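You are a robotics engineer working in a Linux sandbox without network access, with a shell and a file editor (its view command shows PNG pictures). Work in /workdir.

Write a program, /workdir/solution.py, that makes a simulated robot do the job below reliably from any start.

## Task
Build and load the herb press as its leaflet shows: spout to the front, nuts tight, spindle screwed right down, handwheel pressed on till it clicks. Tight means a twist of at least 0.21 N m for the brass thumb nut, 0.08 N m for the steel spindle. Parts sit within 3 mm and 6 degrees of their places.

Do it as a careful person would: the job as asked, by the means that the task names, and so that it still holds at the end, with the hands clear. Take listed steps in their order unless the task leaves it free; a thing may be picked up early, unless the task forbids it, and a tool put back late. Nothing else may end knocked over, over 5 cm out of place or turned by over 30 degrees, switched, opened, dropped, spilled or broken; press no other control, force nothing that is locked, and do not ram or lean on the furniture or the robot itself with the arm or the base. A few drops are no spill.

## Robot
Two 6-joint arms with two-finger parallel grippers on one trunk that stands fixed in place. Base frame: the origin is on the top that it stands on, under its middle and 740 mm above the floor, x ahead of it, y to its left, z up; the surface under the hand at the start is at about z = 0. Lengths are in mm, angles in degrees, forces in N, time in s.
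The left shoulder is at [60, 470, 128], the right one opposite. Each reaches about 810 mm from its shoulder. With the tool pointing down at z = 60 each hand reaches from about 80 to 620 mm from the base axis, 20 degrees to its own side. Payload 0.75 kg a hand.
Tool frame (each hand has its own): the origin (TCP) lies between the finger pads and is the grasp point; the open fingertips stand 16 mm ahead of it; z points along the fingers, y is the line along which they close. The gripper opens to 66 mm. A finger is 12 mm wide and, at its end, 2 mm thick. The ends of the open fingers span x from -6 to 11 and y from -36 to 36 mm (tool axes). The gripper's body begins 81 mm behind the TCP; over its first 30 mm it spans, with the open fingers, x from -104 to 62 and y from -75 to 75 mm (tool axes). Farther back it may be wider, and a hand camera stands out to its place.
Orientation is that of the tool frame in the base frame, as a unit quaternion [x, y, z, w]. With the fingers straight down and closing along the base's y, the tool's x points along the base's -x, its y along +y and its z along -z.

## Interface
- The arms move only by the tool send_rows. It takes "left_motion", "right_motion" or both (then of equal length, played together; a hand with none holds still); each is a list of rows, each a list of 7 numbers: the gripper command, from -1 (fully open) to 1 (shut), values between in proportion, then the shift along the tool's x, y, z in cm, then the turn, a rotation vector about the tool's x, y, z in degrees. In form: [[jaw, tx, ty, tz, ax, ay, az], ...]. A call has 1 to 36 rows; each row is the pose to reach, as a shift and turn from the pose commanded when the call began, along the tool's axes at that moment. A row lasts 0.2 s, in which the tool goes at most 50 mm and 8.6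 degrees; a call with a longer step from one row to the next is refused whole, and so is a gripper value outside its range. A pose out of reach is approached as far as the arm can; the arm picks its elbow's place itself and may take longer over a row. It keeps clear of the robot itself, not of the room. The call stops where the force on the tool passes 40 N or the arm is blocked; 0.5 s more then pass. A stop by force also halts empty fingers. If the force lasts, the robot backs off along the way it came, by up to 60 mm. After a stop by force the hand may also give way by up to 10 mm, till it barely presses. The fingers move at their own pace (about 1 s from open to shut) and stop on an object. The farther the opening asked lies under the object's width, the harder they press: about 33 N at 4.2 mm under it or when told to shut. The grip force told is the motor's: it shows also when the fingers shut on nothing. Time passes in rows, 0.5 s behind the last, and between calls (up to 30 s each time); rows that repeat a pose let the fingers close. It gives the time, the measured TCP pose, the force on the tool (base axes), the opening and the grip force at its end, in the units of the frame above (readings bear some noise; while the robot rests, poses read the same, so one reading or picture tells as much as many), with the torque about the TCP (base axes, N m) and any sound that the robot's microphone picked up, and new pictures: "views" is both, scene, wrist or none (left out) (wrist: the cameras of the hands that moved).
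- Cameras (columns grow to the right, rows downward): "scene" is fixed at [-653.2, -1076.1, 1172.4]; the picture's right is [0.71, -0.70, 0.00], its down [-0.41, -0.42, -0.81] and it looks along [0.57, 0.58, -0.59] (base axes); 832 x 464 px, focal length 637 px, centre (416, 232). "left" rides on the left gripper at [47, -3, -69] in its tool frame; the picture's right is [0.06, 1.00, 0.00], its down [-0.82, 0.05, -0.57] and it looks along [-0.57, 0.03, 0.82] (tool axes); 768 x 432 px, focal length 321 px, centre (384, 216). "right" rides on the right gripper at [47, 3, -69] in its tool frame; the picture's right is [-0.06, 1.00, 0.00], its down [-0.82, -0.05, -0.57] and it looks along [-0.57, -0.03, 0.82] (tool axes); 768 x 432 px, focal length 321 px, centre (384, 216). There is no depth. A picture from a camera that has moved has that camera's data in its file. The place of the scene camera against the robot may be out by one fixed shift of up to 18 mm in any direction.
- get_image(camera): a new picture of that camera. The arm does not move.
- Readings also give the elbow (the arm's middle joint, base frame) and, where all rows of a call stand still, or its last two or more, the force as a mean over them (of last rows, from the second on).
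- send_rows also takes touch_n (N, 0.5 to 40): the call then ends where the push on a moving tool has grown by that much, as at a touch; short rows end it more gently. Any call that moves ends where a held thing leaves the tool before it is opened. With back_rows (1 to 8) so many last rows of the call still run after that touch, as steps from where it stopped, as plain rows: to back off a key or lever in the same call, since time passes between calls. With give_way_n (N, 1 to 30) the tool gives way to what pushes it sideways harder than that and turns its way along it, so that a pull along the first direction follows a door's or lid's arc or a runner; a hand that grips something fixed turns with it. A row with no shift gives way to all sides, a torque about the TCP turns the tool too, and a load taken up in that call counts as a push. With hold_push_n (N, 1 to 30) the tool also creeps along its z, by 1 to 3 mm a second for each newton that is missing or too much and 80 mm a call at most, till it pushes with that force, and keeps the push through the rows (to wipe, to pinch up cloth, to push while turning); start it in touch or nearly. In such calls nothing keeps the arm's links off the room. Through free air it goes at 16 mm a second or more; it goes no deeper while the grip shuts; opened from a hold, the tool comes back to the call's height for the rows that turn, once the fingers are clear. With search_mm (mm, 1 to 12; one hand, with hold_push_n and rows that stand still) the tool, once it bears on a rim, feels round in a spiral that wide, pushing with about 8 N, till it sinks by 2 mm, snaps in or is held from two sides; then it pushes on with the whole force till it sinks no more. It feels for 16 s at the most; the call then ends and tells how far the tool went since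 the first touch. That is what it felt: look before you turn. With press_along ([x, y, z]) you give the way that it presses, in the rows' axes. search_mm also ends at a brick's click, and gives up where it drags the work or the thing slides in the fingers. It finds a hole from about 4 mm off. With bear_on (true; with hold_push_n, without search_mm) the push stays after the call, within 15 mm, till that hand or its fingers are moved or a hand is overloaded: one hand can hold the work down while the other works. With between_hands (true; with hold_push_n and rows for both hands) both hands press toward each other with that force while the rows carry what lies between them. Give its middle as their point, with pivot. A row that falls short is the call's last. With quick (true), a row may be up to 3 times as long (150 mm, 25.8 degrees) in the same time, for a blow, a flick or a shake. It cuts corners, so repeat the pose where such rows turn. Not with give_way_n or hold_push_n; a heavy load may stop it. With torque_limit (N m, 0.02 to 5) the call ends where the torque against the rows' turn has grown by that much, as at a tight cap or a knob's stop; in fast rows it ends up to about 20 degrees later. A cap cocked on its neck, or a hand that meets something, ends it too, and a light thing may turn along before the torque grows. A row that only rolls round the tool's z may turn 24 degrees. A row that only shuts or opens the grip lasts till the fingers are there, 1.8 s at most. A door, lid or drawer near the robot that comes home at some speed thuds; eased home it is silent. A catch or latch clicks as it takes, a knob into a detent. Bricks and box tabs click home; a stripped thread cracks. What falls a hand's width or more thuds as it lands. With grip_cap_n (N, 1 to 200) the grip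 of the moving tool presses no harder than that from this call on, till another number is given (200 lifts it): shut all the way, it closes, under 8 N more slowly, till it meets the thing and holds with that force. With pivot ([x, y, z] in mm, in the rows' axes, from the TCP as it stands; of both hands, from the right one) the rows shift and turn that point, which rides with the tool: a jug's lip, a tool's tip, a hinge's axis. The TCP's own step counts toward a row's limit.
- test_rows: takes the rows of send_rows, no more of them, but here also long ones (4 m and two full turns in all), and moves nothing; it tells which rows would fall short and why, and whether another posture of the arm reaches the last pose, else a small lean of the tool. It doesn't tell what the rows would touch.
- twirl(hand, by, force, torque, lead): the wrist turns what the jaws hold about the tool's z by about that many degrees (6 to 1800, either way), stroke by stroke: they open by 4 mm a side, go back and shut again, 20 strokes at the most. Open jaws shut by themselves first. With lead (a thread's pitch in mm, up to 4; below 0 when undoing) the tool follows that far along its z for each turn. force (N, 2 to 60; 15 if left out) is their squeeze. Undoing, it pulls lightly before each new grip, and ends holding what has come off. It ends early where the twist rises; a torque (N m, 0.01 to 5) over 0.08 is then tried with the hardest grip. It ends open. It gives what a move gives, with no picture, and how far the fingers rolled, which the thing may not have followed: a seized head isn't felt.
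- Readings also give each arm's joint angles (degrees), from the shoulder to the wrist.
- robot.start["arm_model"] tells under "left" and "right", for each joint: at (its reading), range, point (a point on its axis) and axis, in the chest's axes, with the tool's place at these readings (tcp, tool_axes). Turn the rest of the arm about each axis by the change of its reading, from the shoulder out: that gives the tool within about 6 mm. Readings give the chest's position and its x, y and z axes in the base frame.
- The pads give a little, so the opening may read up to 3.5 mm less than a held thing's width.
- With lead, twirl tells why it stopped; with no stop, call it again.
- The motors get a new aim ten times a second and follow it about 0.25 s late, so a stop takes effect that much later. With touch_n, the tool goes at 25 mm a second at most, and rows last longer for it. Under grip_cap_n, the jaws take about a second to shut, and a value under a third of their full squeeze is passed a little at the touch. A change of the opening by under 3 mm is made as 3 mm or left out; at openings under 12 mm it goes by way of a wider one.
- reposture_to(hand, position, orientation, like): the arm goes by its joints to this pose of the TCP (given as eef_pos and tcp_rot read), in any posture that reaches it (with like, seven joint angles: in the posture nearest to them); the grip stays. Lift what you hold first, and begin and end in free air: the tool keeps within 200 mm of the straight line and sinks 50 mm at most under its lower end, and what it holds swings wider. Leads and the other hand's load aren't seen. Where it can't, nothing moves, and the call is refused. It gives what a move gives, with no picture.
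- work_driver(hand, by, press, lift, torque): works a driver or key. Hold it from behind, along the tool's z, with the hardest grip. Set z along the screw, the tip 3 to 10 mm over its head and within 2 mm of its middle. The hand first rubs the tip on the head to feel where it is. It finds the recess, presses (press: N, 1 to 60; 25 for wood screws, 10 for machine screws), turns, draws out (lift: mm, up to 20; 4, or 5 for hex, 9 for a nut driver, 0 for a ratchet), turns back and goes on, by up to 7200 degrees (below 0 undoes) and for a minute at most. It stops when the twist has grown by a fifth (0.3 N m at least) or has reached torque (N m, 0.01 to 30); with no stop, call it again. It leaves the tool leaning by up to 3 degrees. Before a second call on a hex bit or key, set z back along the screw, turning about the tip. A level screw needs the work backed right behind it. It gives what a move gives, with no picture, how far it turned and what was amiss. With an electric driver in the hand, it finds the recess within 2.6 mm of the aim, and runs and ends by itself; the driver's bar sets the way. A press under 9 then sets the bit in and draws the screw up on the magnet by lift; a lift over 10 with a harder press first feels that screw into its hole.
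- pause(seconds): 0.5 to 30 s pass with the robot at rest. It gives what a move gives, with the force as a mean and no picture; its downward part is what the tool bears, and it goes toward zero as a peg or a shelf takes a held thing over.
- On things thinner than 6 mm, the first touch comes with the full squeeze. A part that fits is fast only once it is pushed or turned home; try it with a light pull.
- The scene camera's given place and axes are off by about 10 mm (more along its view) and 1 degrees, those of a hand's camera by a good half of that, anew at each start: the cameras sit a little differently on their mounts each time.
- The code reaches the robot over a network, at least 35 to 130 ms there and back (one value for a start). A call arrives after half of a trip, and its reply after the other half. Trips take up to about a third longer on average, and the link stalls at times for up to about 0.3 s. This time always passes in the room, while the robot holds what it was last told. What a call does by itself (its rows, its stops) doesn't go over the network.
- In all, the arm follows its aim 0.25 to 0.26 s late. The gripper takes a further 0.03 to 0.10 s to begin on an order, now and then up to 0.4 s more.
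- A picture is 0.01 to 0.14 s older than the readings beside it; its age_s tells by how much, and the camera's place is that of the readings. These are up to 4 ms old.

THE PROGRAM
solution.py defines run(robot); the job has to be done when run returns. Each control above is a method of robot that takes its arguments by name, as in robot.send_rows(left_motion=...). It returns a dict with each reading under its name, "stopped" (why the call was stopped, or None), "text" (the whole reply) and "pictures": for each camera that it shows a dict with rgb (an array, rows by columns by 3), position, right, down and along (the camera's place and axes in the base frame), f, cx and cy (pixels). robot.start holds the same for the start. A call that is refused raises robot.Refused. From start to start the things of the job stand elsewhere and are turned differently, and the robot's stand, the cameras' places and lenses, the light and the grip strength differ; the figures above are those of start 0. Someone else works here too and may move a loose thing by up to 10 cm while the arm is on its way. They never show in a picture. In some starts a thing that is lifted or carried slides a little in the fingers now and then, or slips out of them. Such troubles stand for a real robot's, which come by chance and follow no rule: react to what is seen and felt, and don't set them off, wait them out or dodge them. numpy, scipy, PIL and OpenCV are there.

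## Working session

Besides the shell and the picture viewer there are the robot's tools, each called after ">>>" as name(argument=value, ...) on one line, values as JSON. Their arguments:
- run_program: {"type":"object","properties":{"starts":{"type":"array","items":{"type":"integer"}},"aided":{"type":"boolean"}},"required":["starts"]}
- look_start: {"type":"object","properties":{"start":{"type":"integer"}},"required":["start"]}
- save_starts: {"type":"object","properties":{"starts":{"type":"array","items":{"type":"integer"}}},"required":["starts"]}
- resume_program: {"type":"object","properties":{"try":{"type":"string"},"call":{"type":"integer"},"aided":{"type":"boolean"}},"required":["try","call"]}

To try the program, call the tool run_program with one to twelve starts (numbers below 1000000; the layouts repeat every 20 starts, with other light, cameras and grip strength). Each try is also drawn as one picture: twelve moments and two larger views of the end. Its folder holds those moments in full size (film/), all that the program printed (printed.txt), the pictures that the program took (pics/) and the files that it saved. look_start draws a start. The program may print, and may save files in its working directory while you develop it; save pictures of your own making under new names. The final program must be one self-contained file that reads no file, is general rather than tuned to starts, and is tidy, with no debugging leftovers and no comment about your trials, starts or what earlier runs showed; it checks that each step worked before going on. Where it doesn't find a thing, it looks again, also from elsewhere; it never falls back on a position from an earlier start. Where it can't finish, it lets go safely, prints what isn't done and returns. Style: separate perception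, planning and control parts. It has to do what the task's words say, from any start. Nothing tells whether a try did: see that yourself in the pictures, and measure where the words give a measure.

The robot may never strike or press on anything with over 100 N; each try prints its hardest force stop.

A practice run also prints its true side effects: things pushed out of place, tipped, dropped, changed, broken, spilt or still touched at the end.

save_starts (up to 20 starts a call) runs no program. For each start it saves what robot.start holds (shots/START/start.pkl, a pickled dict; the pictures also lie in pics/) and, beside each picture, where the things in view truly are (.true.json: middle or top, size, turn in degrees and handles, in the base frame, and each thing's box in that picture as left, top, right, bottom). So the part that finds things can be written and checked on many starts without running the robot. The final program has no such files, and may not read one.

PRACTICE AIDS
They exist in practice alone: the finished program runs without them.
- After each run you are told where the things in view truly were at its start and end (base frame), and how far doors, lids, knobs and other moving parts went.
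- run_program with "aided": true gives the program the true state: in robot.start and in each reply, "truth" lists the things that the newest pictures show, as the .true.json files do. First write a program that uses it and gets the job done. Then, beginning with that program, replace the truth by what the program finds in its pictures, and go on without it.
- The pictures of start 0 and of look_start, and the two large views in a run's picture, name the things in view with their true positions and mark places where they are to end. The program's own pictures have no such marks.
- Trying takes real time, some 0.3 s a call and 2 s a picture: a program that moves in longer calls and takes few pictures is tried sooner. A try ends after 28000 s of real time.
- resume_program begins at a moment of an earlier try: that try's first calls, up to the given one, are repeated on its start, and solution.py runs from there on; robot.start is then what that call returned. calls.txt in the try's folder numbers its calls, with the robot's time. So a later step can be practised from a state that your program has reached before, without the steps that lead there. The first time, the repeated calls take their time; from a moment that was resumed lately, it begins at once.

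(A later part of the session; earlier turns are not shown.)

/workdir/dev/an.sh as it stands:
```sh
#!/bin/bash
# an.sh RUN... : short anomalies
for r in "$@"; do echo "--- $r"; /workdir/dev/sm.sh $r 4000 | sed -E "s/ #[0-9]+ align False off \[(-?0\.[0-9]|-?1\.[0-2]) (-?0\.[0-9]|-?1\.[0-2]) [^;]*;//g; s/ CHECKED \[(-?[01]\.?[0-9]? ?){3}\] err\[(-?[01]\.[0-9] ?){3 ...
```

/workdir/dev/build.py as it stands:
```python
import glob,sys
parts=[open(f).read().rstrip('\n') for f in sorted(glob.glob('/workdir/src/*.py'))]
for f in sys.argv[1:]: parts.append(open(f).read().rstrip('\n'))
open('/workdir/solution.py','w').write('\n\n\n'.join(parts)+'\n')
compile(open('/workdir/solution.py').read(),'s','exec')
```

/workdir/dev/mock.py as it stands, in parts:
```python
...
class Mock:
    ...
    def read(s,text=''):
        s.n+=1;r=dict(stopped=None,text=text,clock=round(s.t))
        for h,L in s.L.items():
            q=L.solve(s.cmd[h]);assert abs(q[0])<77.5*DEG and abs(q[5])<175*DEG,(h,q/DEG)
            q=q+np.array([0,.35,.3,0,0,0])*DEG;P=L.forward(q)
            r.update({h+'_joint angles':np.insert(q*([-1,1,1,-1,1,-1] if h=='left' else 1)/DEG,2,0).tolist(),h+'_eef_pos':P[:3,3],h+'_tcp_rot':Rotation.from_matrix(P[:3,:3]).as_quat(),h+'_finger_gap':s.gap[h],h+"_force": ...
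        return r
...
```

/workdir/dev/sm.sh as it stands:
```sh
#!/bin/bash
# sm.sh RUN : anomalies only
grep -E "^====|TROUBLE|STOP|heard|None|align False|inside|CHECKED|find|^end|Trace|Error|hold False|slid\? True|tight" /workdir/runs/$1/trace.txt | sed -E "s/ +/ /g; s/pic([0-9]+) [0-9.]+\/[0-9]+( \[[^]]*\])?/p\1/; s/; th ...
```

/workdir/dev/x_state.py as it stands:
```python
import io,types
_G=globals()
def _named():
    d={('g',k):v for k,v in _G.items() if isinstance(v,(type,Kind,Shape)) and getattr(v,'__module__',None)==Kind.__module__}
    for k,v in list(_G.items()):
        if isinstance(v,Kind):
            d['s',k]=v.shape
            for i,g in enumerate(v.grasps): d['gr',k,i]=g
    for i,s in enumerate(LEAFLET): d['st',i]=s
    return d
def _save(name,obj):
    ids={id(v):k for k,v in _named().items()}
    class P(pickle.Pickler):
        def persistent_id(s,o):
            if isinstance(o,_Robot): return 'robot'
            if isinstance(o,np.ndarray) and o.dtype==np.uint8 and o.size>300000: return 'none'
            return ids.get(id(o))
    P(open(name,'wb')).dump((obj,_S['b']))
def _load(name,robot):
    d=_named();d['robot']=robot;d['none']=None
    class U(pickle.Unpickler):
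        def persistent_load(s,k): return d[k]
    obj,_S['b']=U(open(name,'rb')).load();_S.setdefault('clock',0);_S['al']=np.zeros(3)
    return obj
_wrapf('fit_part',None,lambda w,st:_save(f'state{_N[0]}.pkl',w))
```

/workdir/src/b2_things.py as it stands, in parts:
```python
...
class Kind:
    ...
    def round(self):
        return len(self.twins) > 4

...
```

>>> resume_program(try="042_start9", call=308, aided=true)

```text
start 9: the program ran to its end; ended at 511 s after 28 calls; force stops 0; side effects: none; picture: runs/044_start9/film.png
truly, at the start (base frame, mm): drip pan middle [251.0, -168.0, 10.0], turned 88.0 degrees; brass sieve middle [298.0, 287.0, 27.0], turned -77.0 degrees; perforated cylinder middle [464.0, -146.0, 30.0], turned -18.0 degrees; herb bag middle [476.0, 39.0, 10.0], turned 80.0 degrees; white divider middle [315.0, 209.0, 25.0], turned -77.0 degrees; herb bag middle [410.0, -263.0, 10.0], turned -80.0 degrees; steel ram middle [380.0, -179.0, 15.0], turned -128.0 degrees; black pillar middle [431.0, 317.0, 59.0], turned -77.0 degrees; black pillar middle [444.0, 262.0, 59.0], turned -77.0 degrees; blue crossbeam middle [116.0, 2.0, 9.0], turned 112.0 degrees; brass thumb nut middle [361.0, 324.0, 18.0], turned -68.0 degrees; brass thumb nut middle [377.0, 261.0, 18.0], turned -77.0 degrees; steel spindle middle [397.0, 210.0, 47.0], turned -77.0 degrees; red handwheel middle [100.0, 161.0, 9.0], turned -36.0 degrees; wooden parts board middle [368.0, 257.0, 20.0], turned -77.0 degrees; green sprayer middle [280.0, -405.0, 46.0], turned -59.0 degrees
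truly, at the end (base frame, mm): drip pan middle [339.0, 49.0, 24.0], turned -91.0 degrees; brass sieve middle [349.0, 49.0, 23.0], turned -77.0 degrees; perforated cylinder middle [349.0, 48.0, 53.0], turned -138.0 degrees; steel ram middle [349.0, 48.0, 83.0], turned -158.0 degrees; black pillar middle [350.0, -22.0, 63.0], turned -107.0 degrees; black pillar middle [350.0, 122.0, 63.0], turned -92.0 degrees; blue crossbeam middle [350.0, 50.0, 121.0], turned 90.0 degrees; brass thumb nut middle [361.0, 324.0, 18.0], turned -68.0 degrees; brass thumb nut middle [377.0, 261.0, 18.0], turned -77.0 degrees; red handwheel middle [100.0, 161.0, 9.0], turned -36.0 degrees; green sprayer middle [280.0, -455.0, 46.0], turned -28.0 degrees; green sprayer middle [230.0, -455.0, 46.0], turned 65.0 degrees; green sprayer middle [280.0, -405.0, 46.0], turned -59.0 degrees; green sprayer middle [280.0, -505.0, 46.0], turned 3.0 degrees; green sprayer middle [230.0, -405.0, 46.0], turned 34.0 degrees; green sprayer middle [230.0, -505.0, 46.0], turned 96.0 degrees
```

```bash
cd /workdir; cut -c1-220 runs/044_start9/trace.txt
```

```text
==== #0 t=0 crossbeam
#0 t=0 PICK crossbeam right -35 True [-233.8 -47.6 0.0][0.0 0.0 22.0]
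  #4 pic0 0.00/0      locate crossbeam 0.64/275 [-234.6 -47.4 0.2][-0.3 -0.2 -157.9] err[-0.6 0.6 0.2] true[-234 -48 9] tilt 0 yaw 112.0
  #5 align True off [0.2 -0.8 0.0 0.1 -0.3 -0.1] h4.2 [72 21 108 48 40 103]
  #6 pic1 0.00/0      locate crossbeam 0.64/240 [-234.5 -47.3 0.3][-0.6 -0.3 -157.9] err[-0.6 0.6 0.3] true[-234 -48 9] tilt 0 yaw 112.0
  #6 align True off [0.2 -0.8 0.0 -0.1 0.1 -0.1] h4.1 [72 21 108 48 40 103]
  #7 align True off [-0.3 -0.3 0.0 0.1 -0.1 0.4] h3.2 
  #9 dip to 10.0 short 0.4 xy [0.1 -0.7] F [-0.3, 0.1, 0.4]
  #10 gripped gap 29.8 33.0 [-1.3 0.0 3.0 0.0 0.0 -0.0]
  #12 pic2 0.00/0      hold True 0.71/137 0.71/138 [-1.4 -0.1 3.7 -0.4 -0.3 -0.1] [-239.5 -50.6 25.7][11.4 5.3 -157.1]  err[-0.7 1.2 0.5] true[-237 -51 34] tilt 12 yaw 113.0
  #14 pic3 0.74/28      hold True 0.67/138 0.67/138 [-1.3 0.0 3.6 -0.6 0.1 -0.2] [2.1 -2.6 194.2][-0.0 -0.1 179.5]  err[0.1 0.4 -0.8] true[2 -3 204] tilt 1 yaw 90.0
  #15 align True off [-0.1 -2.0 0.0 -0.1 0.1 -0.3] h0.7 [55 27 70 22 53 132]
  #16 pic4 0.73/85 [0.2 0.2 0.3]     slid? False 0.65/138 0.65/138  err[0.1 0.2 -0.5] true[0 -2 152] tilt 1 yaw 90.0
  #19 align True off [0.5 -0.1 0.0 0.1 -0.2 -0.2] h3.6 
  #21 dip to 136.5 short -3.1 xy [-0.4 -0.2] F [-2.6, -2.7, -2.4]
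  #22 dip to 113.4 short 1.2 xy [0.3 -0.1] F [0.7, 0.7, -1.7]
  #24 dip to 112.0 short -0.5 xy [-0.8 0.4] F [0.6, -0.8, 0.8]
     let go gap 36.8
  #27 pic5 0.70/154 [0.2 -0.0 0.3]     locate crossbeam 0.64/197 [-0.5 0.3 111.0][-0.2 0.2 -0.1] err[-0.6 0.3 -1.0] true[0 0 121] tilt 0 yaw 90.0
     CHECKED [-0.6 0.4 -1.0]  err[-0.6 0.3 -1.0] true[0 0 121] tilt 0 yaw 90.0
end 28 510.6 34 2
```

```bash
cd /workdir; export OMP_NUM_THREADS=1; cp runs/042_start9/scene.pkl scenes/r042_start9.pkl; cp runs/042_start8/scene.pkl scenes/r042_start8.pkl; timeout 400 python3 dev/mock.py r042_start9 r039_start13 3 2>&1 | cut -c1-700; python3 dev/build.py dev/x_log.py dev/x_state.py
```

```text
The press is built and loaded.
r042_start9 pan:r20 siev:l0 cyli:r-16 bag:l8 divi:l0 bag:r16 ram:r16 pill:l0 pill:l25 cros:r-45 nut:l0 nut:l0 nut:l8 nut:r0 spin:l0 spin:l0 hand:l-16 (105, 'bag:l8') calls 526 cpu 11
The press is built and loaded.
r039_start13 pan:r30 siev:l0 cyli:l0 bag:l8 divi:l0 bag:l25 ram:r-35 pill:l0 pill:l0 cros:l8 nut:l-3 nut:l0 nut:l-3 nut:l0 spin:l60 spin:l0 hand:l0 (77, 'bag:l25') calls 522 cpu 11
The press is built and loaded.
3 pan:l20 siev:l0 cyli:r-16 bag:r16 divi:l0 bag:r16 ram:r16 pill:l0 pill:l25 cros:r25 nut:l-3 nut:l0 nut:l-16 nut:r0 spin:l-91@163,325 spin:l45 spin:l0 hand:l8 (120, 'siev:l0') calls 545 cpu 13
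```

>>> run_program(starts=[18,19], aided=true)

```text
start 18: the program ran to its end; ended at 1121 s after 700 calls; force stops 0; side effects: none; picture: runs/045_start18/film.png
truly, at the start (base frame, mm): drip pan middle [145.0, -35.0, 10.0], turned 85.0 degrees; brass sieve middle [330.0, 378.0, 27.0], turned -94.0 degrees; perforated cylinder middle [463.0, -196.0, 30.0], turned -129.0 degrees; herb bag middle [611.0, -239.0, 10.0], turned 11.0 degrees; white divider middle [324.0, 298.0, 25.0], turned -94.0 degrees; herb bag middle [429.0, -296.0, 10.0], turned -157.0 degrees; steel ram middle [457.0, 3.0, 15.0], turned 77.0 degrees; black pillar middle [466.0, 368.0, 59.0], turned -94.0 degrees; black pillar middle [462.0, 312.0, 59.0], turned -94.0 degrees; blue crossbeam middle [135.0, 93.0, 9.0], turned -173.0 degrees; brass thumb nut middle [402.0, 380.0, 18.0], turned -94.0 degrees; brass thumb nut middle [398.0, 330.0, 18.0], turned -94.0 degrees; steel spindle middle [403.0, 276.0, 47.0], turned -94.0 degrees; red handwheel middle [195.0, 226.0, 9.0], turned -65.0 degrees; wooden parts board middle [388.0, 329.0, 20.0], turned -94.0 degrees; press leaflet middle [615.0, 98.0, 133.0], turned -89.0 degrees
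truly, at the end (base frame, mm): drip pan middle [339.0, 50.0, 24.0], turned -92.0 degrees; brass sieve middle [349.0, 49.0, 23.0], turned -94.0 degrees; perforated cylinder middle [348.0, 50.0, 53.0], turned 22.0 degrees; white divider middle [347.0, 50.0, 46.0], turned -110.0 degrees; steel ram middle [349.0, 49.0, 83.0], turned 93.0 degrees; black pillar middle [350.0, 122.0, 63.0], turned -139.0 degrees; black pillar middle [350.0, -22.0, 63.0], turned -124.0 degrees; blue crossbeam middle [349.0, 51.0, 121.0], turned -90.0 degrees; brass thumb nut middle [350.0, 122.0, 137.0], turned -142.0 degrees; brass thumb nut middle [350.0, -22.0, 137.0], turned -98.0 degrees; steel spindle middle [349.0, 51.0, 137.0], turned -124.0 degrees; red handwheel middle [349.0, 51.0, 173.0], turned -65.0 degrees; green sprayer middle [280.0, -455.0, 46.0], turned -28.0 degrees; green sprayer middle [230.0, -455.0, 46.0], turned 65.0 degrees; green sprayer middle [280.0, -405.0, 46.0], turned -59.0 degrees; green sprayer middle [280.0, -505.0, 46.0], turned 3.0 degrees
The press is built and loaded.

start 19: the program ran to its end; ended at 1184 s after 709 calls; force stops 0; side effects: none; picture: runs/045_start19/film.png
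truly, at the start (base frame, mm): drip pan middle [250.0, -328.0, 10.0], turned 121.0 degrees; brass sieve middle [291.0, 243.0, 27.0], turned -97.0 degrees; perforated cylinder middle [102.0, -76.0, 30.0], turned 46.0 degrees; herb bag middle [410.0, -200.0, 10.0], turned 80.0 degrees; white divider middle [281.0, 164.0, 25.0], turned -97.0 degrees; herb bag middle [466.0, -27.0, 10.0], turned -23.0 degrees; steel ram middle [492.0, -354.0, 15.0], turned 101.0 degrees; black pillar middle [427.0, 226.0, 59.0], turned -97.0 degrees; black pillar middle [420.0, 170.0, 59.0], turned -97.0 degrees; blue crossbeam middle [241.0, -76.0, 9.0], turned -98.0 degrees; brass thumb nut middle [363.0, 241.0, 18.0], turned -97.0 degrees; brass thumb nut middle [357.0, 192.0, 18.0], turned -97.0 degrees; steel spindle middle [359.0, 137.0, 47.0], turned -97.0 degrees; red handwheel middle [138.0, 109.0, 9.0], turned 135.0 degrees; white roller ball middle [395.0, 430.0, 19.0], turned 90.0 degrees; white roller ball middle [470.0, 430.0, 19.0], turned 90.0 degrees
truly, at the end (base frame, mm): drip pan middle [340.0, -50.0, 24.0], turned -91.0 degrees; brass sieve middle [349.0, -50.0, 23.0], turned -97.0 degrees; perforated cylinder middle [349.0, -51.0, 53.0], turned 62.0 degrees; steel ram middle [350.0, -51.0, 83.0], turned 113.0 degrees; black pillar middle [350.0, 22.0, 63.0], turned -127.0 degrees; black pillar middle [350.0, -121.0, 63.0], turned -138.0 degrees; blue crossbeam middle [351.0, -49.0, 121.0], turned -90.0 degrees; brass thumb nut middle [350.0, 22.0, 137.0], turned -137.0 degrees; brass thumb nut middle [350.0, -122.0, 137.0], turned 107.0 degrees; steel spindle middle [351.0, -49.0, 137.0], turned -112.0 degrees; red handwheel middle [351.0, -49.0, 173.0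], turned -165.0 degrees; green sprayer middle [280.0, -505.0, 46.0], turned -59.0 degrees; green sprayer middle [230.0, -505.0, 46.0], turned 34.0 degrees; green sprayer middle [280.0, -555.0, 46.0], turned -28.0 degrees; green sprayer middle [230.0, -555.0, 46.0], turned 65.0 degrees; green sprayer middle [280.0, -605.0, 46.0], turned 3.0 degrees
The press is built and loaded.
```

```bash
cd /workdir; dev/an.sh 045_start18 045_start19 | cut -c1-1800; grep -h hoist runs/045*/trace.txt
```

```text
--- 045_start18
 #41 drip pan; CHECKED [-1.1 -0.8 0.2] err[-0.6 -0.6 0.2] tilt 0 yaw -92.0; #70 sieve; ok; #91 cylinder; ok; #115 herb bag; inside True 101 [.23 -.31 -2.07] [.02 .77 .00] err[0.2 0.9 0.0] tilt 0; ok; #139 divider; inside True 160 [-.11 .17 -1.07] [.00 .00 .98] err[1.2 -0.1 0.0] tilt 0; ok; #168 herb bag; inside True 160 [.22 -.29 -1.23] [.04 .87 .00] err[0.2 -0.1 0.0] tilt 0; ok; #197 ram; ok; #221 pillar; ok; #249 pillar; ok; #285 crossbeam; ok; #313 thumb nut; ok; #404 tq; .14 .20 .16 .26 .24 .33 .32 T; .24 .28 .19 .34 .41 T; ok; #428 thumb nut; ok; #527 tq; .12 .20 .21 .27 .37 T; .23 .19 .25 .28 .38 T; ok; #551 spindle; ok; #634 tq; .14 .13 .29 T; .28 .27 T; ok; #655 handwheel; ok; #696 {} heard: snap; ok;end 700 1120.9 1300 55;  

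--- 045_start19
 #41 drip pan; ok; #67 sieve; ok; #94 cylinder; CHECKED [0.6 -1.0 -2.3] err[1.1 -0.5 -2.3] tilt 0; #118 herb bag; inside True 152 [.23 -.13 -2.42] [.01 .25 .00] err[1.1 -0.4 0.0] tilt 0; ok; #143 divider; inside True 122 [-.12 .17 -1.18] [.00 .00 .98] err[1.1 -1.4 0.0] tilt 0; ok; #169 herb bag; inside True 160 [.22 -.38 -1.66] [.07 .86 .00] err[2.1 -1.4 0.0] tilt 0; CHECKED  err[2.1 -1.4 0.0] tilt 0; #194 ram; CHECKED [-1.5 0.1 2.5] err[-1.0 0.2 3.5] tilt 0; #226 pillar; ok; #260 pillar; #299 p72 locate pillar .00/0 None; ok; #301 crossbeam; ok; #334 thumb nut; ok; #404 tq; .14 .15 .14 .24 .28 .31 .37 T; .19 .33 .36 T; ok; #423 thumb nut; ok; #526 tq; .16 .18 .22 .29 .31 .36 T; .38 .41 T; ok; #543 spindle; ok; #634 tq; .18 .16 .31 T; .35 .42 T; ok; #648 handwheel; ok; #705 {} heard: snap; ok;end 709 1183.5 1402 59;  

  #415 hoist -0.4 -> 1.7
  #535 hoist -2.2 -> 4.9
  #541 hoist -0.7 -> 3.4
```

>>> run_program(starts=[10,11], aided=true)

```text
start 10: the program ran to its end; ended at 1219 s after 770 calls; force stops 0; side effects: none; picture: runs/046_start10/film.png
truly, at the start (base frame, mm): drip pan middle [459.0, -84.0, 10.0], turned -4.0 degrees; brass sieve middle [343.0, 350.0, 27.0], turned -94.0 degrees; perforated cylinder middle [232.0, -262.0, 30.0], turned 130.0 degrees; herb bag middle [324.0, -271.0, 10.0], turned 31.0 degrees; white divider middle [338.0, 271.0, 25.0], turned -94.0 degrees; herb bag middle [359.0, -165.0, 10.0], turned -124.0 degrees; steel ram middle [597.0, -223.0, 15.0], turned 165.0 degrees; black pillar middle [480.0, 341.0, 59.0], turned -94.0 degrees; black pillar middle [476.0, 285.0, 59.0], turned -94.0 degrees; blue crossbeam middle [225.0, -25.0, 9.0], turned -107.0 degrees; brass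 thumb nut middle [415.0, 353.0, 18.0], turned -94.0 degrees; brass thumb nut middle [412.0, 303.0, 18.0], turned -94.0 degrees; steel spindle middle [444.0, 187.0, 11.0], turned -104.0 degrees; red handwheel middle [228.0, 264.0, 9.0], turned -25.0 degrees; green sprayer middle [280.0, -405.0, 46.0], turned -59.0 degrees; green sprayer middle [230.0, -405.0, 46.0], turned 34.0 degrees
truly, at the end (base frame, mm): drip pan middle [338.0, 50.0, 24.0], turned -90.0 degrees; brass sieve middle [348.0, 50.0, 23.0], turned 147.0 degrees; perforated cylinder middle [347.0, 49.0, 53.0], turned -97.0 degrees; steel ram middle [346.0, 49.0, 83.0], turned 165.0 degrees; black pillar middle [350.0, 122.0, 63.0], turned -123.0 degrees; black pillar middle [350.0, -22.0, 63.0], turned -123.0 degrees; blue crossbeam middle [349.0, 50.0, 121.0], turned -90.0 degrees; brass thumb nut middle [350.0, 122.0, 137.0], turned -141.0 degrees; brass thumb nut middle [350.0, -22.0, 137.0], turned -37.0 degrees; red handwheel middle [349.0, 50.0, 173.0], turned 19.0 degrees; green sprayer middle [280.0, -455.0, 46.0], turned -28.0 degrees; green sprayer middle [230.0, -455.0, 46.0], turned 65.0 degrees; green sprayer middle [280.0, -405.0, 46.0], turned -59.0 degrees; green sprayer middle [230.0, -405.0, 46.0], turned 34.0 degrees; green sprayer middle [280.0, -505.0, 46.0], turned 3.0 degrees; green sprayer middle [230.0, -505.0, 46.0], turned 96.0 degrees
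Trying again: the spindle is not where it was.
The press is built and loaded.

start 11: the program ran to its end; ended at 1252 s after 752 calls; force stops 0; side effects: none; picture: runs/046_start11/film.png
truly, at the start (base frame, mm): drip pan middle [225.0, -193.0, 10.0], turned 175.0 degrees; brass sieve middle [327.0, 371.0, 27.0], turned -88.0 degrees; perforated cylinder middle [394.0, -164.0, 30.0], turned -42.0 degrees; herb bag middle [469.0, -71.0, 10.0], turned -167.0 degrees; white divider middle [330.0, 292.0, 25.0], turned -88.0 degrees; herb bag middle [362.0, -328.0, 10.0], turned -53.0 degrees; steel ram middle [474.0, -214.0, 15.0], turned 1.0 degrees; black pillar middle [464.0, 377.0, 59.0], turned -88.0 degrees; black pillar middle [466.0, 320.0, 59.0], turned -88.0 degrees; blue crossbeam middle [186.0, 62.0, 9.0], turned -69.0 degrees; brass thumb nut middle [399.0, 382.0, 18.0], turned -88.0 degrees; brass thumb nut middle [401.0, 332.0, 18.0], turned -88.0 degrees; steel spindle middle [411.0, 278.0, 47.0], turned -88.0 degrees; red handwheel middle [222.0, 220.0, 9.0], turned 133.0 degrees; green sprayer middle [280.0, -405.0, 46.0], turned -59.0 degrees; wooden parts board middle [391.0, 329.0, 20.0], turned -88.0 degrees
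truly, at the end (base frame, mm): drip pan middle [339.0, 49.0, 24.0], turned -89.0 degrees; brass sieve middle [350.0, 49.0, 23.0], turned 168.0 degrees; perforated cylinder middle [349.0, 49.0, 53.0], turned -178.0 degrees; steel ram middle [349.0, 49.0, 83.0], turned -14.0 degrees; black pillar middle [350.0, 123.0, 63.0], turned -118.0 degrees; black pillar middle [350.0, -22.0, 63.0], turned -134.0 degrees; blue crossbeam middle [349.0, 51.0, 121.0], turned -90.0 degrees; brass thumb nut middle [350.0, -22.0, 137.0], turned 178.0 degrees; brass thumb nut middle [350.0, 122.0, 137.0], turned -106.0 degrees; red handwheel middle [349.0, 51.0, 173.0], turned 133.0 degrees; green sprayer middle [280.0, -455.0, 46.0], turned -28.0 degrees; green sprayer middle [230.0, -455.0, 46.0], turned 65.0 degrees; green sprayer middle [280.0, -405.0, 46.0], turned -59.0 degrees; green sprayer middle [230.0, -405.0, 46.0], turned 34.0 degrees; green sprayer middle [280.0, -505.0, 46.0], turned 3.0 degrees; green sprayer middle [230.0, -505.0, 46.0], turned 96.0 degrees
The press is built and loaded.
```

```bash
cd /workdir; dev/an.sh 046_start10 046_start11 | cut -c1-2000; cat > dev/offs.py <<'E'
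import re,sys,glob,numpy as np
runs=sys.argv[1:] or sorted(glob.glob('runs/03[89]*')+glob.glob('runs/04[0-9]*'))
for kind in ('drip pan','sieve','cylinder','herb bag','divider','ram'):
    print('==',kind);M=[]
    for r in runs:
        try: T=open(r+'/trace.txt').read()
        except: continue
        for sec in T.split('==== ')[1:]:
            if not sec.split('\n')[0].endswith(kind) or 'CHECKED' not in sec: continue
            pk=re.findall(r'PICK [a-z ]+ (left|right) (-?\d+)',sec);al=re.findall(r'align \w+ off \[(\S+) (\S+)',sec);dp=re.findall(r'dip to \S+ short (\S+) xy \[(\S+) (\S+)\] F \[(.*)\]',sec)
            lo=re.findall(r'locate [a-z ]+ \S+ \[(\S+) (\S+) ',sec);ck=re.findall(r'CHECKED.*err\[(\S+) (\S+) .*true\[(\S+) (\S+) ',sec);ho=re.findall(r'(?:hold True|slid\? False).*err\[(\S+) (\S+) ',sec)
            if not(pk and ck and ho):continue
            print(r[5:].ljust(12),pk[-1][0][0]+pk[-1][1].ljust(4),'holderr',*ho[-1],'| align',*al[-1],'| dip',*dp[-1][1:3],'| seen',*(lo[-1] if 'bag' not in kind and kind!='divider' else ''),'| err',*ck[-1][:2],'| true',*ck[-1][2:])
            M.append([float(x) for x in (*ho[-1],*al[-1],*dp[-1][1:3],*lo[-1],*ck[-1])])
    print('mean',np.mean(M,0).round(1),'\nsd  ',np.std(M,0).round(1))
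E
python3 dev/offs.py
```

```text
--- 046_start10
 #41 drip pan; ok; #74 sieve; ok; #98 cylinder; CHECKED [-2.2 -0.7 -1.7] err[-0.3 -0.6 -1.7] tilt 0; #128 herb bag; inside True 123 [.20 -.27 -2.00] [.02 .80 .00] err[0.1 0.6 0.0] tilt 0; ok; #162 divider; inside True 160 [-.12 .18 -.84] [.00 .00 1.00] err[-0.9 -0.4 0.0] tilt 0; ok; #187 herb bag; inside True 160 [.20 -.30 -1.22] [.02 .94 .00] err[-0.9 0.6 0.0] tilt 0; ok; #213 ram; ok; #239 pillar; ok; #274 pillar; ok; #308 crossbeam; ok; #336 thumb nut; ok; #418 tq; .15 .18 .24 .26 .30 .37 T; .32 .24 .23 .20 .28 T; ok; #438 thumb nut; ok; #534 tq; .13 .19 .18 .27 .26 .29 .26 .23 .17 T; .26 .22 .16 .23 .26 .34 .36 T; ok; #565 spindle; #596 p117 locate spindle .24/257 None; #596 TROUBLE the spindle is not where it was; #596 spindle; #601 p118 #603 pic119 .49/159 [0.3 -0.1 0.2] find 2 .32 [-159.4 45.1 8.0][3.3 56.5 86.6] 81 err[-3.3 0.1 2.8] tilt 81; #605 p120 #607 pic121 .55/154 [0.2 -0.3 0.1] find 4 .38 [-155.0 43.8 4.6][1.4 56.6 88.6] 81 err[-0.1 -1.1 -0.5] tilt 81; ok; #704 tq; .17 .17 .16 .31 T; .30 .40 T; ok; #723 handwheel; ok; #766 {} heard: snap; ok;end 770 1219.0 1591 71;  

--- 046_start11
 #41 drip pan; ok; #73 sieve; ok; #100 cylinder; ok; #131 herb bag; inside True 113 [.16 -.01 -2.61] [.00 .06 .02] err[-1.1 -1.2 0.0] tilt 0; ok; #153 divider; inside True 160 [-.13 .19 -.95] [.00 .00 .99] err[-0.1 -0.2 0.0] tilt 0; ok; #177 herb bag; inside True 160 [.21 -.33 -1.39] [.02 .92 .00] err[-0.1 -0.2 0.0] tilt 0; ok; #214 ram; ok; #241 pillar; ok; #279 pillar; ok; #344 crossbeam; ok; #391 thumb nut; ok; #471 tq; .17 .17 .24 .30 .35 T; .38 .41 T; ok; #490 thumb nut; ok; #585 tq; .14 .26 .28 .28 .20 .25 .33 .42 T; .28 .35 .37 T; ok; #607 spindle; ok; #687 tq; .16 .20 .18 T; .18 .24 T; ok; #702 handwheel; ok; #748 {}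 heard: snap; ok;end 752 1251.7 1635 57;  

== drip pan
038_start15  r0    holderr -1.3 1.8 | align -0.5 0.0 | dip -1.8 -0.6 | seen 0.1 -0.9 | err -0.3 0.1 | true -10 -1
038_start2   l-10  holderr -0.6 1.3 | align 0.4 -0.1 | dip -0.3 1.1 | seen -0.1 0.3 | err 0.4 0.2 | true -11 0
039_start13  r30   holderr 1.9 2.4 | align -0.4 0.1 | dip 1.8 0.5 | seen -0.2 -0.3 | err 0.3 0.7 | true -11 -1
039_start6   r10   holderr 0.2 0.4 | align -0.3 0.1 | dip -0.4 -0.9 | seen -0.7 -0.9 | err -0.1 -0.0 | true -11 -1
040_start13  r30   holderr 1.9 2.5 | align -0.4 0.2 | dip 1.3 0.1 | seen 0.1 -0.4 | err -0.4 0.6 | true -10 -1
040_start4   r0    holderr -0.2 -0.4 | align 0.3 0.1 | dip -1.6 -0.9 | seen -0.6 -0.2 | err -0.1 0.1 | true -11 0
041_start1   r0    holderr -0.1 0.2 | align -0.0 -0.0 | dip -1.1 -0.6 | seen -0.2 -0.6 | err 0.1 0.2 | true -11 -1
041_start5   r20   holderr 0.8 -0.9 | align -0.1 -0.1 | dip -0.2 -1.6 | seen -0.5 -0.6 | err 0.1 -0.5 | true -11 0
042_start8   r30   holderr 1.8 -0.4 | align -0.1 -0.4 | dip 0.7 -0.9 | seen -0.6 -0.9 | err -0.1 0.0 | true -11 -1
042_start9   r20   holderr -0.3 0.9 | align 0.4 -0.1 | dip -0.6 -0.8 | seen -0.2 -1.1 | err -0.6 -0.4 | true -10 -1
045_start18  r20   holderr 0.3 -0.7 | align -0.2 0.0 | dip -0.6 -1.5 | seen -1.1 -0.4 | err -0.6 -0.6 | true -11 0
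045_start19  r0    holderr -0.4 0.2 | align -0.1 0.1 | dip -0.4 -0.7 | seen 0.1 -0.9 | err 0.5 -0.6 | true -11 0
046_start10  r20   holderr 1.3 0.2 | align -0.4 0.0 | dip -0.4 -0.1 | seen -1.2 -0.1 | err 0.3 -0.2 | true -12 0
046_start11  r10   holderr 1.1 1.7 | align 0.3 0.3 | dip -0.3 -0.4 | seen -0.5 -0.9 | err 0.2 -0.1 | true -11 -1
mean [  0.5   0.7  -0.1   0.   -0.3  -0.5  -0.4  -0.6  -0.   -0.  -10.9  -0.6] 
sd   [1.  1.1 0.3 0.2 1.  0.7 0.4 0.4 0.3 0.4 0.5 0.5]
== sieve
038_start15  l8    holderr 0.4 0.3 | align -0.1 0.4 | dip -0.5 1.2 | seen -0.5 0.1 | err 0.5 0.2 | true -1 0
038_start2   l0    holderr 0.0 -0.4 | align 0.0 0.3 | dip -0.0 0.7 | seen 0.1 0.9 | err 0.1 -0.1 | true 0 1
039_start13  l0    holderr 0.3 0.4 | align 0.3 0.1 | dip -0.0 -0.3 | seen -0.1 -0.5 | err -0.1 -0.5 | true 0 0
039_start6   l0    holderr -0.1 0.5 | align -0.5 0.1 | dip -0.6 0.7 | seen -1.5 -0.5 | err -0.5 0.6 | true -1 -1
040_start13  l0    holderr 0.5 0.2 | align -0.3 -0.3 | dip -0.7 0.9 | seen -0.5 0.5 | err 0.5 0.5 | true -1 0
040_start4   l8    holderr 0.2 -0.2 | align -0.2 0.3 | dip -0.7 0.4 | seen -0.8 0.1 | err 0.1 0.2 | true -1 0
041_start1   l0    holderr -0.4 -0.0 | align -0.2 0.4 | dip 0.6 1.1 | seen 0.1 0.3 | err 0.1 -0.7 | true 0 1
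041_start5   l0    holderr 0.3 -0.1 | align -0.2 -0.2 | dip -0.6 0.6 | seen -1.1 -0.1 | err -0.1 -0.0 | true -1 0
042_start8   l0    holderr -0.4 0.2 | align -0.1 -0.0 | dip 0.0 0.3 | seen -0.8 -0.8 | err 0.3 0.2 | true -1 -1
042_start9   l0    holderr 0.0 0.3 | align -0.2 -0.2 | dip -0.6 0.3 | seen -0.8 -0.9 | err 0.1 0.1 | true -1 -1
045_start18  l0    holderr -0.4 -0.1 | align -0.3 0.1 | dip -0.4 0.5 | seen -1.3 -0.1 | err -0.3 -0.1 | true -1 0
045_start19  l8    holderr 0.2 -0.1 | align -0.2 -0.2 | dip -0.5 0.4 | seen -0.5 -0.4 | err 0.5 -0.4 | true -1 0
046_start10  l0    holderr -0.4 -0.2 | align -0.3 0.0 | dip -0.4 0.5 | seen -1.7 0.2 | err 0.3 0.3 | true -2 0
046_start11  l0    holderr -0.0 -0.1 | align 0.3 0.1 | dip 0.0 0.9 | seen -0.6 -0.6 | err -0.6 -0.6 | true 0 0
mean [ 0.   0.  -0.1  0.1 -0.3  0.6 -0.7 -0.1  0.1 -0.  -0.8 -0.1] 
sd   [0.3 0.3 0.2 0.2 0.4 0.4 0.5 0.5 0.3 0.4 0.6 0.6]
== cylinder
038_start15  r0    holderr 0.3 0.9 | align 0.4 0.0 | dip 0.2 -0.0 | seen -1.0 -0.4 | err -0.3 0.1 | true 0 0
038_start2   l8    holderr 0.0 -0.0 | align 0.3 0.1 | dip -0.9 0.3 | seen -1.6 0.7 | err 0.3 0.2 | true -1 1
039_start13  l0    holderr 0.3 -0.0 | align 0.1 0.2 | dip 0.3 0.6 | seen -0.1 0.4 | err 0.4 -0.0 | true 0 0
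039_start6   r-16  holderr -0.3 0.1 | align 0.0 -0.3 | dip 0.3 -0.8 | seen -1.0 -1.9 | err -0.2 0.2 | true -1 -2
040_start13  l0    holderr 0.5 -0.3 | align 0.3 0.3 | dip 0.4 -0.1 | seen -0.9 0.8 | err -0.3 -0.5 | true 0 1
040_start4   r0    holderr 0.4 0.7 | align 0.3 0.2 | dip -0.4 0.4 | seen -1.0 0.2 | err 0.1 0.4 | true -1 0
041_start1   r-35  holderr -0.3 0.1 | align -0.1 0.1 | dip -0.5 -0.2 | seen -0.6 -0.1 | err -0.7 -0.3 | true 0 0
041_start5   r-16  holderr -0.4 0.5 | align -0.1 -0.4 | dip -0.0 -0.1 | seen -0.7 0.3 | err 0.1 0.3 | true -1 0
042_start8   l-25  holderr -0.1 0.2 | align -0.0 -0.2 | dip 0.3 -0.2 | seen 0.0 -0.8 | err 1.2 0.2 | true -1 -1
042_start9   r-8   holderr 0.2 0.2 | align 0.3 -0.4 | dip 0.5 -0.8 | seen -1.0 -0.7 | err -0.2 0.9 | true -1 -2
045_start18  r-16  holderr -0.3 -0.2 | align 0.3 -0.3 | dip -0.2 -1.3 | seen -1.1 -1.2 | err 0.0 -0.1 | true -1 -1
045_start19  r-25  holderr 0.5 -0.4 | align 0.1 0.0 | dip -0.3 -0.9 | seen 0.1 -1.5 | err 1.1 -0.5 | true -1 -1
046_start10  r-16  holderr -0.0 -0.6 | align -0.4 -0.1 | dip -1.1 -1.0 | seen -2.6 -0.7 | err -0.3 -0.6 | true -3 0
046_start11  r-8   holderr 0.4 0.0 | align -0.1 -0.2 | dip -0.7 -0.7 | seen -1.3 -0.3 | err -0.2 0.2 | true -1 -1
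mean [ 0.1  0.1  0.1 -0.1 -0.2 -0.3 -0.9 -0.4  0.1  0.  -0.9 -0.4] 
sd   [0.3 0.4 0.2 0.2 0.5 0.6 0.7 0.8 0.5 0.4 0.7 0.9]
== herb bag
038_start15  r0    holderr 0.1 0.6 | align -0.0 -0.0 | dip 0.1 0.3 | seen | err 0.3 -0.3 | true 0 1
038_start15  r-8   holderr -0.1 0.9 | align 0.0 -0.2 | dip -0.7 -0.9 | seen | err 1.3 1.7 | true -1 -1
038_start2   r16   holderr -0.2 -0.1 | align 0.3 0.0 | dip 0.7 1.0 | seen | err 0.3 0.7 | true 0 1
038_start2   r16   holderr -0.7 -0.5 | align 0.1 -0.3 | dip -0.8 -0.3 | seen | err 0.3 -0.3 | true 0 2
039_start13  l8    holderr 0.3 -0.3 | align 0.3 -0.1 | dip 0.4 -0.6 | seen | err 1.9 -2.4 | true -1 2
039_start13  l35   holderr 0.0 -0.2 | align -0.2 -0.1 | dip 0.2 0.0 | seen | err -0.1 0.6 | true 1 -1
039_start6   r16   holderr -0.6 0.1 | align 0.0 -0.1 | dip -0.0 -0.8 | seen | err -0.5 -2.8 | true -1 1
039_start6   r16   holderr 0.2 -0.3 | align -0.1 0.2 | dip 0.1 0.2 | seen | err -0.5 -0.8 | true -1 -1
040_start13  l8    holderr 0.4 0.3 | align -0.0 0.3 | dip -0.5 1.2 | seen | err 1.3 0.1 | true -1 0
040_start13  l35   holderr -0.6 -0.4 | align 0.1 -0.5 | dip 1.3 -0.5 | seen | err 0.3 2.1 | true 0 -2
040_start4   r0    holderr -0.0 -0.8 | align 0.1 0.1 | dip 0.5 0.7 | seen | err -0.9 -0.5 | true 0 1
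040_start4   r16   holderr -0.4 0.2 | align 0.0 0.4 | dip 0.0 0.1 | seen | err -0.9 -2.5 | true 0 3
041_start1   r0    holderr -0.3 0.2 | align -0.3 -0.7 | dip -0.8 -0.3 | seen | err 1.1 -0.5 | true -2 0
041_start1   r0    holderr 0.1 -0.1 | align -0.1 0.1 | dip -0.4 -0.6 | seen | err 1.1 -1.5 | true -2 1
041_start5   r16   holderr -0.8 -0.0 | align -0.0 -0.1 | dip 0.2 -1.0 | seen | err -0.1 0.4 | true -1 0
041_start5   r16   holderr -0.1 -0.2 | align 0.1 -0.5 | dip -0.0 -1.1 | seen | err -0.1 0.4 | true -1 0
042_start8   l0    holderr 0.8 -0.2 | align 0.1 -0.2 | dip -0.0 1.0 | seen | err 1.5 1.2 | true -1 -2
042_start8   r25   holderr -0.4 -0.3 | align 0.3 -0.1 | dip 0.4 0.7 | seen | err 0.5 -1.8 | true 0 1
042_start9   l8    holderr -0.8 0.3 | align -0.4 -0.1 | dip -0.5 -0.3 | seen | err -0.5 0.5 | true -1 -2
042_start9   r-16  holderr -0.2 0.5 | align 0.2 -0.1 | dip -0.3 -1.1 | seen | err 0.5 0.5 | true -2 -2
045_start18  r16   holderr -0.4 -1.0 | align 0.3 -0.2 | dip -0.2 -1.2 | seen | err 0.2 0.9 | true -1 -2
045_start18  r16   holderr 0.1 -0.7 | align -0.1 0.1 | dip 0.4 -0.4 | seen | err 0.2 -0.1 | true -1 -1
045_start19  r0    holderr 0.2 -0.4 | align -0.3 0.1 | dip -0.4 -0.5 | seen | err 1.1 -0.4 | true -1 -1
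045_start19  r8    holderr 0.3 0.2 | align 0.1 -0.3 | dip 0.2 0.7 | seen | err 2.1 -1.4 | true -2 0
046_start10  r16   holderr 0.2 -0.3 | align -0.0 0.2 | dip -0.4 -0.1 | seen | err 0.1 0.6 | true -4 -1
046_start10  r16   holderr 0.3 -0.0 | align -0.3 0.2 | dip -0.2 0.4 | seen | err -0.9 0.6 | true -3 -1
046_start11  r16   holderr 0.1 -0.4 | align -0.4 -0.1 | dip -0.2 0.1 | seen | err -1.1 -1.2 | true 0 0
046_start11  r16   holderr 0.3 -0.1 | align -0.3 -0.3 | dip -0.1 0.4 | seen | err -0.1 -0.2 | true -1 -1
mean [ -0.1  -0.1  -0.   -0.1  -0.   -0.1  29.6 -84.4   0.3  -0.2  -1.   -0.2] 
sd   [  0.4   0.4   0.2   0.2   0.5   0.7  67.5 119.8   0.8   1.2   1.    1.3]
== divider
038_start15  l16   holderr -0.9 0.6 | align -0.2 1.0 | dip 1.1 -0.4 | seen | err 0.3 0.7 | true 0 0
038_start2   l0    holderr 0.0 0.8 | align -0.4 -0.1 | dip 0.4 -0.6 | seen | err 1.3 0.7 | true -1 1
039_start13  l0    holderr -0.4 -0.1 | align -0.1 -0.3 | dip 0.5 -0.2 | seen | err 0.9 -0.4 | true 0 0
039_start6   l0    holderr -0.4 0.4 | align -0.4 0.2 | dip 0.5 -0.9 | seen | err -0.5 -0.8 | true -1 -1
040_start13  l0    holderr -0.2 0.4 | align 0.1 -0.3 | dip 0.2 0.5 | seen | err 1.3 0.1 | true -1 0
040_start4   l16   holderr -0.7 0.4 | align 0.7 0.2 | dip 0.9 -1.2 | seen | err -0.9 -1.5 | true 0 2
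041_start1   l0    holderr -0.4 0.8 | align 0.4 0.2 | dip -0.3 1.5 | seen | err 0.1 -1.5 | true -1 1
041_start5   l0    holderr -0.6 0.8 | align 0.0 0.3 | dip -0.3 0.8 | seen | err -0.1 -0.6 | true -1 1
042_start8   l0    holderr -0.0 -0.0 | align -0.2 -0.3 | dip 0.1 0.2 | seen | err 1.5 0.2 | true -1 -1
042_start9   l0    holderr -0.9 0.2 | align 0.1 -0.3 | dip 0.7 -0.8 | seen | err -0.5 -0.5 | true -1 -1
045_start18  l0    holderr -0.7 -0.2 | align -0.1 0.5 | dip 0.3 -0.6 | seen | err 1.2 -0.1 | true -2 -1
045_start19  l16   holderr -1.3 -0.0 | align -0.2 0.0 | dip -0.2 0.5 | seen | err 1.1 -1.4 | true -1 0
046_start10  l0    holderr -0.8 -0.2 | align 0.0 0.0 | dip -0.1 0.3 | seen | err -0.9 -0.4 | true -3 0
046_start11  l0    holderr -0.6 0.8 | align -0.3 -0.2 | dip -0.5 -0.2 | seen | err -0.1 -0.2 | true -1 -1
mean [-0.6  0.3 -0.   0.1  0.2 -0.1 -8.2 91.   0.3 -0.4 -1.   0. ] 
sd   [  0.3   0.4   0.3   0.4   0.5   0.7   9.7 106.    0.8   0.7   0.8   0.9]
== ram
038_start15  r0    holderr -0.1 0.3 | align 0.8 0.2 | dip -0.1 -0.5 | seen 1.2 1.4 | err -0.2 1.1 | true 1 0
038_start2   r16   holderr -0.1 -0.0 | align -0.4 0.1 | dip -1.0 -1.3 | seen -0.9 0.2 | err 0.2 0.2 | true -1 0
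039_start13  r-35  holderr -0.1 0.1 | align -0.1 -0.5 | dip 0.3 -2.1 | seen -0.1 -1.6 | err -0.1 0.4 | true 0 -2
039_start6   l8    holderr -0.5 -0.2 | align 0.2 -1.3 | dip 1.2 0.5 | seen -0.6 -0.5 | err -0.7 0.4 | true 0 -1
040_start13  r-35  holderr 0.0 0.3 | align 0.1 0.2 | dip -0.3 -1.2 | seen 0.8 1.3 | err 14.8 3.3 | true -14 -2
040_start4   r0    holderr 0.2 -0.0 | align 0.2 -0.2 | dip -0.8 -0.7 | seen -0.8 0.2 | err 0.1 0.2 | true -1 0
041_start1   l16   holderr -0.1 0.4 | align 0.4 -0.2 | dip 0.1 1.5 | seen -1.2 1.2 | err -0.1 0.2 | true -1 1
041_start5   r16   holderr -0.5 -0.0 | align -0.6 -0.2 | dip -0.1 0.5 | seen -1.9 0.4 | err 0.2 -0.5 | true -2 1
042_start8   r25   holderr -0.2 -0.2 | align 0.4 -0.1 | dip -0.3 -0.0 | seen -0.2 -1.0 | err -0.2 0.0 | true 0 -1
042_start9   r16   holderr 0.2 0.0 | align -0.1 0.3 | dip 0.5 -1.3 | seen -1.2 -2.7 | err -0.2 -0.6 | true -1 -2
045_start18  l16   holderr 0.3 0.1 | align 0.3 0.2 | dip -0.0 0.3 | seen -1.2 -0.2 | err -0.2 0.8 | true -1 -1
045_start19  r0    holderr -0.4 -0.1 | align -0.1 -0.2 | dip -0.5 0.7 | seen -0.6 -0.3 | err -1.0 0.2 | true 0 -1
046_start10  r16   holderr -0.5 -0.5 | align 0.3 -0.3 | dip 0.0 0.0 | seen -4.1 -0.9 | err -0.1 0.1 | true -4 -1
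046_start11  r16   holderr 0.1 -0.0 | align 0.3 0.3 | dip 0.1 -0.1 | seen -1.9 -1.5 | err -0.8 -0.5 | true -1 -1
mean [-0.1  0.   0.1 -0.1 -0.1 -0.3 -0.9 -0.3  0.8  0.4 -1.8 -0.7] 
sd   [0.3 0.2 0.3 0.4 0.5 0.9 1.2 1.1 3.9 0.9 3.6 1. ]
```

```bash
cd /workdir; ls; ls src dev; wc -l src/*; cat src/g_job.py
```

```text
dev
pics
runs
scenes
shots
solution.py
src
start0
tab.py
dev:
acc.py
aims.py
an.sh
basefit.py
basefit2.py
basefit3.py
basepos.py
build.py
camposes.pkl
camposes2.pkl
chk.py
core.py
crops.py
det.py
det2.py
det3.py
ed.py
fing.py
fr.py
fr2.py
fr3.py
hw.py
kfit.py
kfit2.py
kfit3.py
kin.py
lib0.py
logs.py
mfit.py
mkscenes.py
mock.py
offs.py
partfit.py
plan.py
plot.py
reach.py
rs.sh
sag.py
sheet.py
sm.sh
st.py
stray.py
surv.py
t1.py
t2.py
t3.py
t4.py
t5.py
t6.py
t7.py
t8.py
tmap.py
tr.sh
v1.py
var.py
x_collect.py
x_creep.py
x_drop.py
x_flip.py
x_log.py
x_res.py
x_state.py
x_survey.py
x_t.py
x_tip.py

src:
a_geometry.py
b1_robot_model.py
b2_things.py
c1_edges.py
c2_calibration.py
c3_finding.py
c4_scene.py
d_planning.py
e_control.py
f_skills.py
g_job.py
   305 src/a_geometry.py
   108 src/b1_robot_model.py
   263 src/b2_things.py
   224 src/c1_edges.py
   165 src/c2_calibration.py
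   293 src/c3_finding.py
   138 src/c4_scene.py
   235 src/d_planning.py
   245 src/e_control.py
   385 src/f_skills.py
    91 src/g_job.py
  2452 total
# ======================================================================================
# The job
# ======================================================================================

TRIES = 12


def place_of(scene, step, height=None):
    """Where a step's part is to sit, or to be at a height: on the base's axes, centred on the part that takes it."""
    pose = scene.base @ frame((*step.place[:2], height or step.place[2]))
    if step.on is not None:
        under = scene.in_press(step.on)
        pose[:2, 3] = (under.top if under.kind in (CYLINDER, SPINDLE) else under.pose[:3, 3])[:2]
    return pose


def take_part(worker, things, goal, rise):
    """Takes up the handiest of these things so that it can reach a goal, by a stopover if need be."""
    for _ in range(4):
        plans = [(*worker.planner.carry(thing, goal, rise), thing) for thing in things]
        _, move, thing = min(plans, key=lambda plan: plan[0])
        worker.pick(thing, move)
        worker.lift(move.arm)
        if move.final:
            return move.arm, thing
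        worker.put_down(move.arm, move.goal)
        things = [thing]
    raise Trouble(f"the {things[0].kind.name} can't be taken so that it reaches its place")


def part_already_set(worker, step):
    """Looks for any lost part of a step's kind; gives the part that is in the step's place already, if there is one."""
    for thing in worker.scene.loose(step.kind):
        highest = step.release if step.twist else step.place[2]
        place = place_of(worker.scene, step, np.clip(thing.pose[2, 3], step.place[2], highest))
        if np.linalg.norm((thing.middle - place[:3, 3])[:2]) < 40:
            with contextlib.suppress(Trouble):
                worker.check_place(thing, place)
                return thing
        if thing.lost:
            worker.search(thing)
    return None


def set_part(worker, step):
    """Sets a step's part into its place, or onto the start of its thread; gives the part."""
    goal = place_of(worker.scene, step, step.release)
    arm, thing = take_part(worker, worker.scene.loose(step.kind), goal, step.entry + 6 - goal[2, 3])
    worker.insert(arm, worker.bring(arm, goal, step.entry), step.entry)
    worker.let_go(arm)
    worker.check_place(thing, goal if step.twist else place_of(worker.scene, step))
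    return thing


def fit_part(worker, step):
    thing = part_already_set(worker, step) or set_part(worker, step)
    if step.twist or step.kind is HANDWHEEL:
        if step.twist:
            worker.screw(thing, step.pitch, step.twist)
        else:
            worker.press(thing)
        worker.check_place(thing, place_of(worker.scene, step))
    worker.scene.fitted.append(thing)


def persist(action, worker, *arguments):
    """Does something, and begins it anew with empty hands whenever it goes wrong, up to a limit."""
    for left in reversed(range(TRIES)):
        try:
            worker.empty_hands()
            return action(worker, *arguments)
        except Trouble as trouble:
            if not left:
                raise
            print(f"Trying again: {trouble}.")


def run(robot):
    worker, steps = Worker(robot), list(LEAFLET)
    try:
        persist(Worker.survey, worker)
        while steps:
            persist(fit_part, worker, steps[0])
            del steps[0]
        print("The press is built and loaded.")
    except Trouble as trouble:
        print(f"Stopped: {trouble}. Not done: {', '.join(step.kind.name for step in steps)}.")
    try:
        worker.stand_clear()
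    except Trouble as trouble:
        print(f"The hands could not be taken to the sides: {trouble}.")
```

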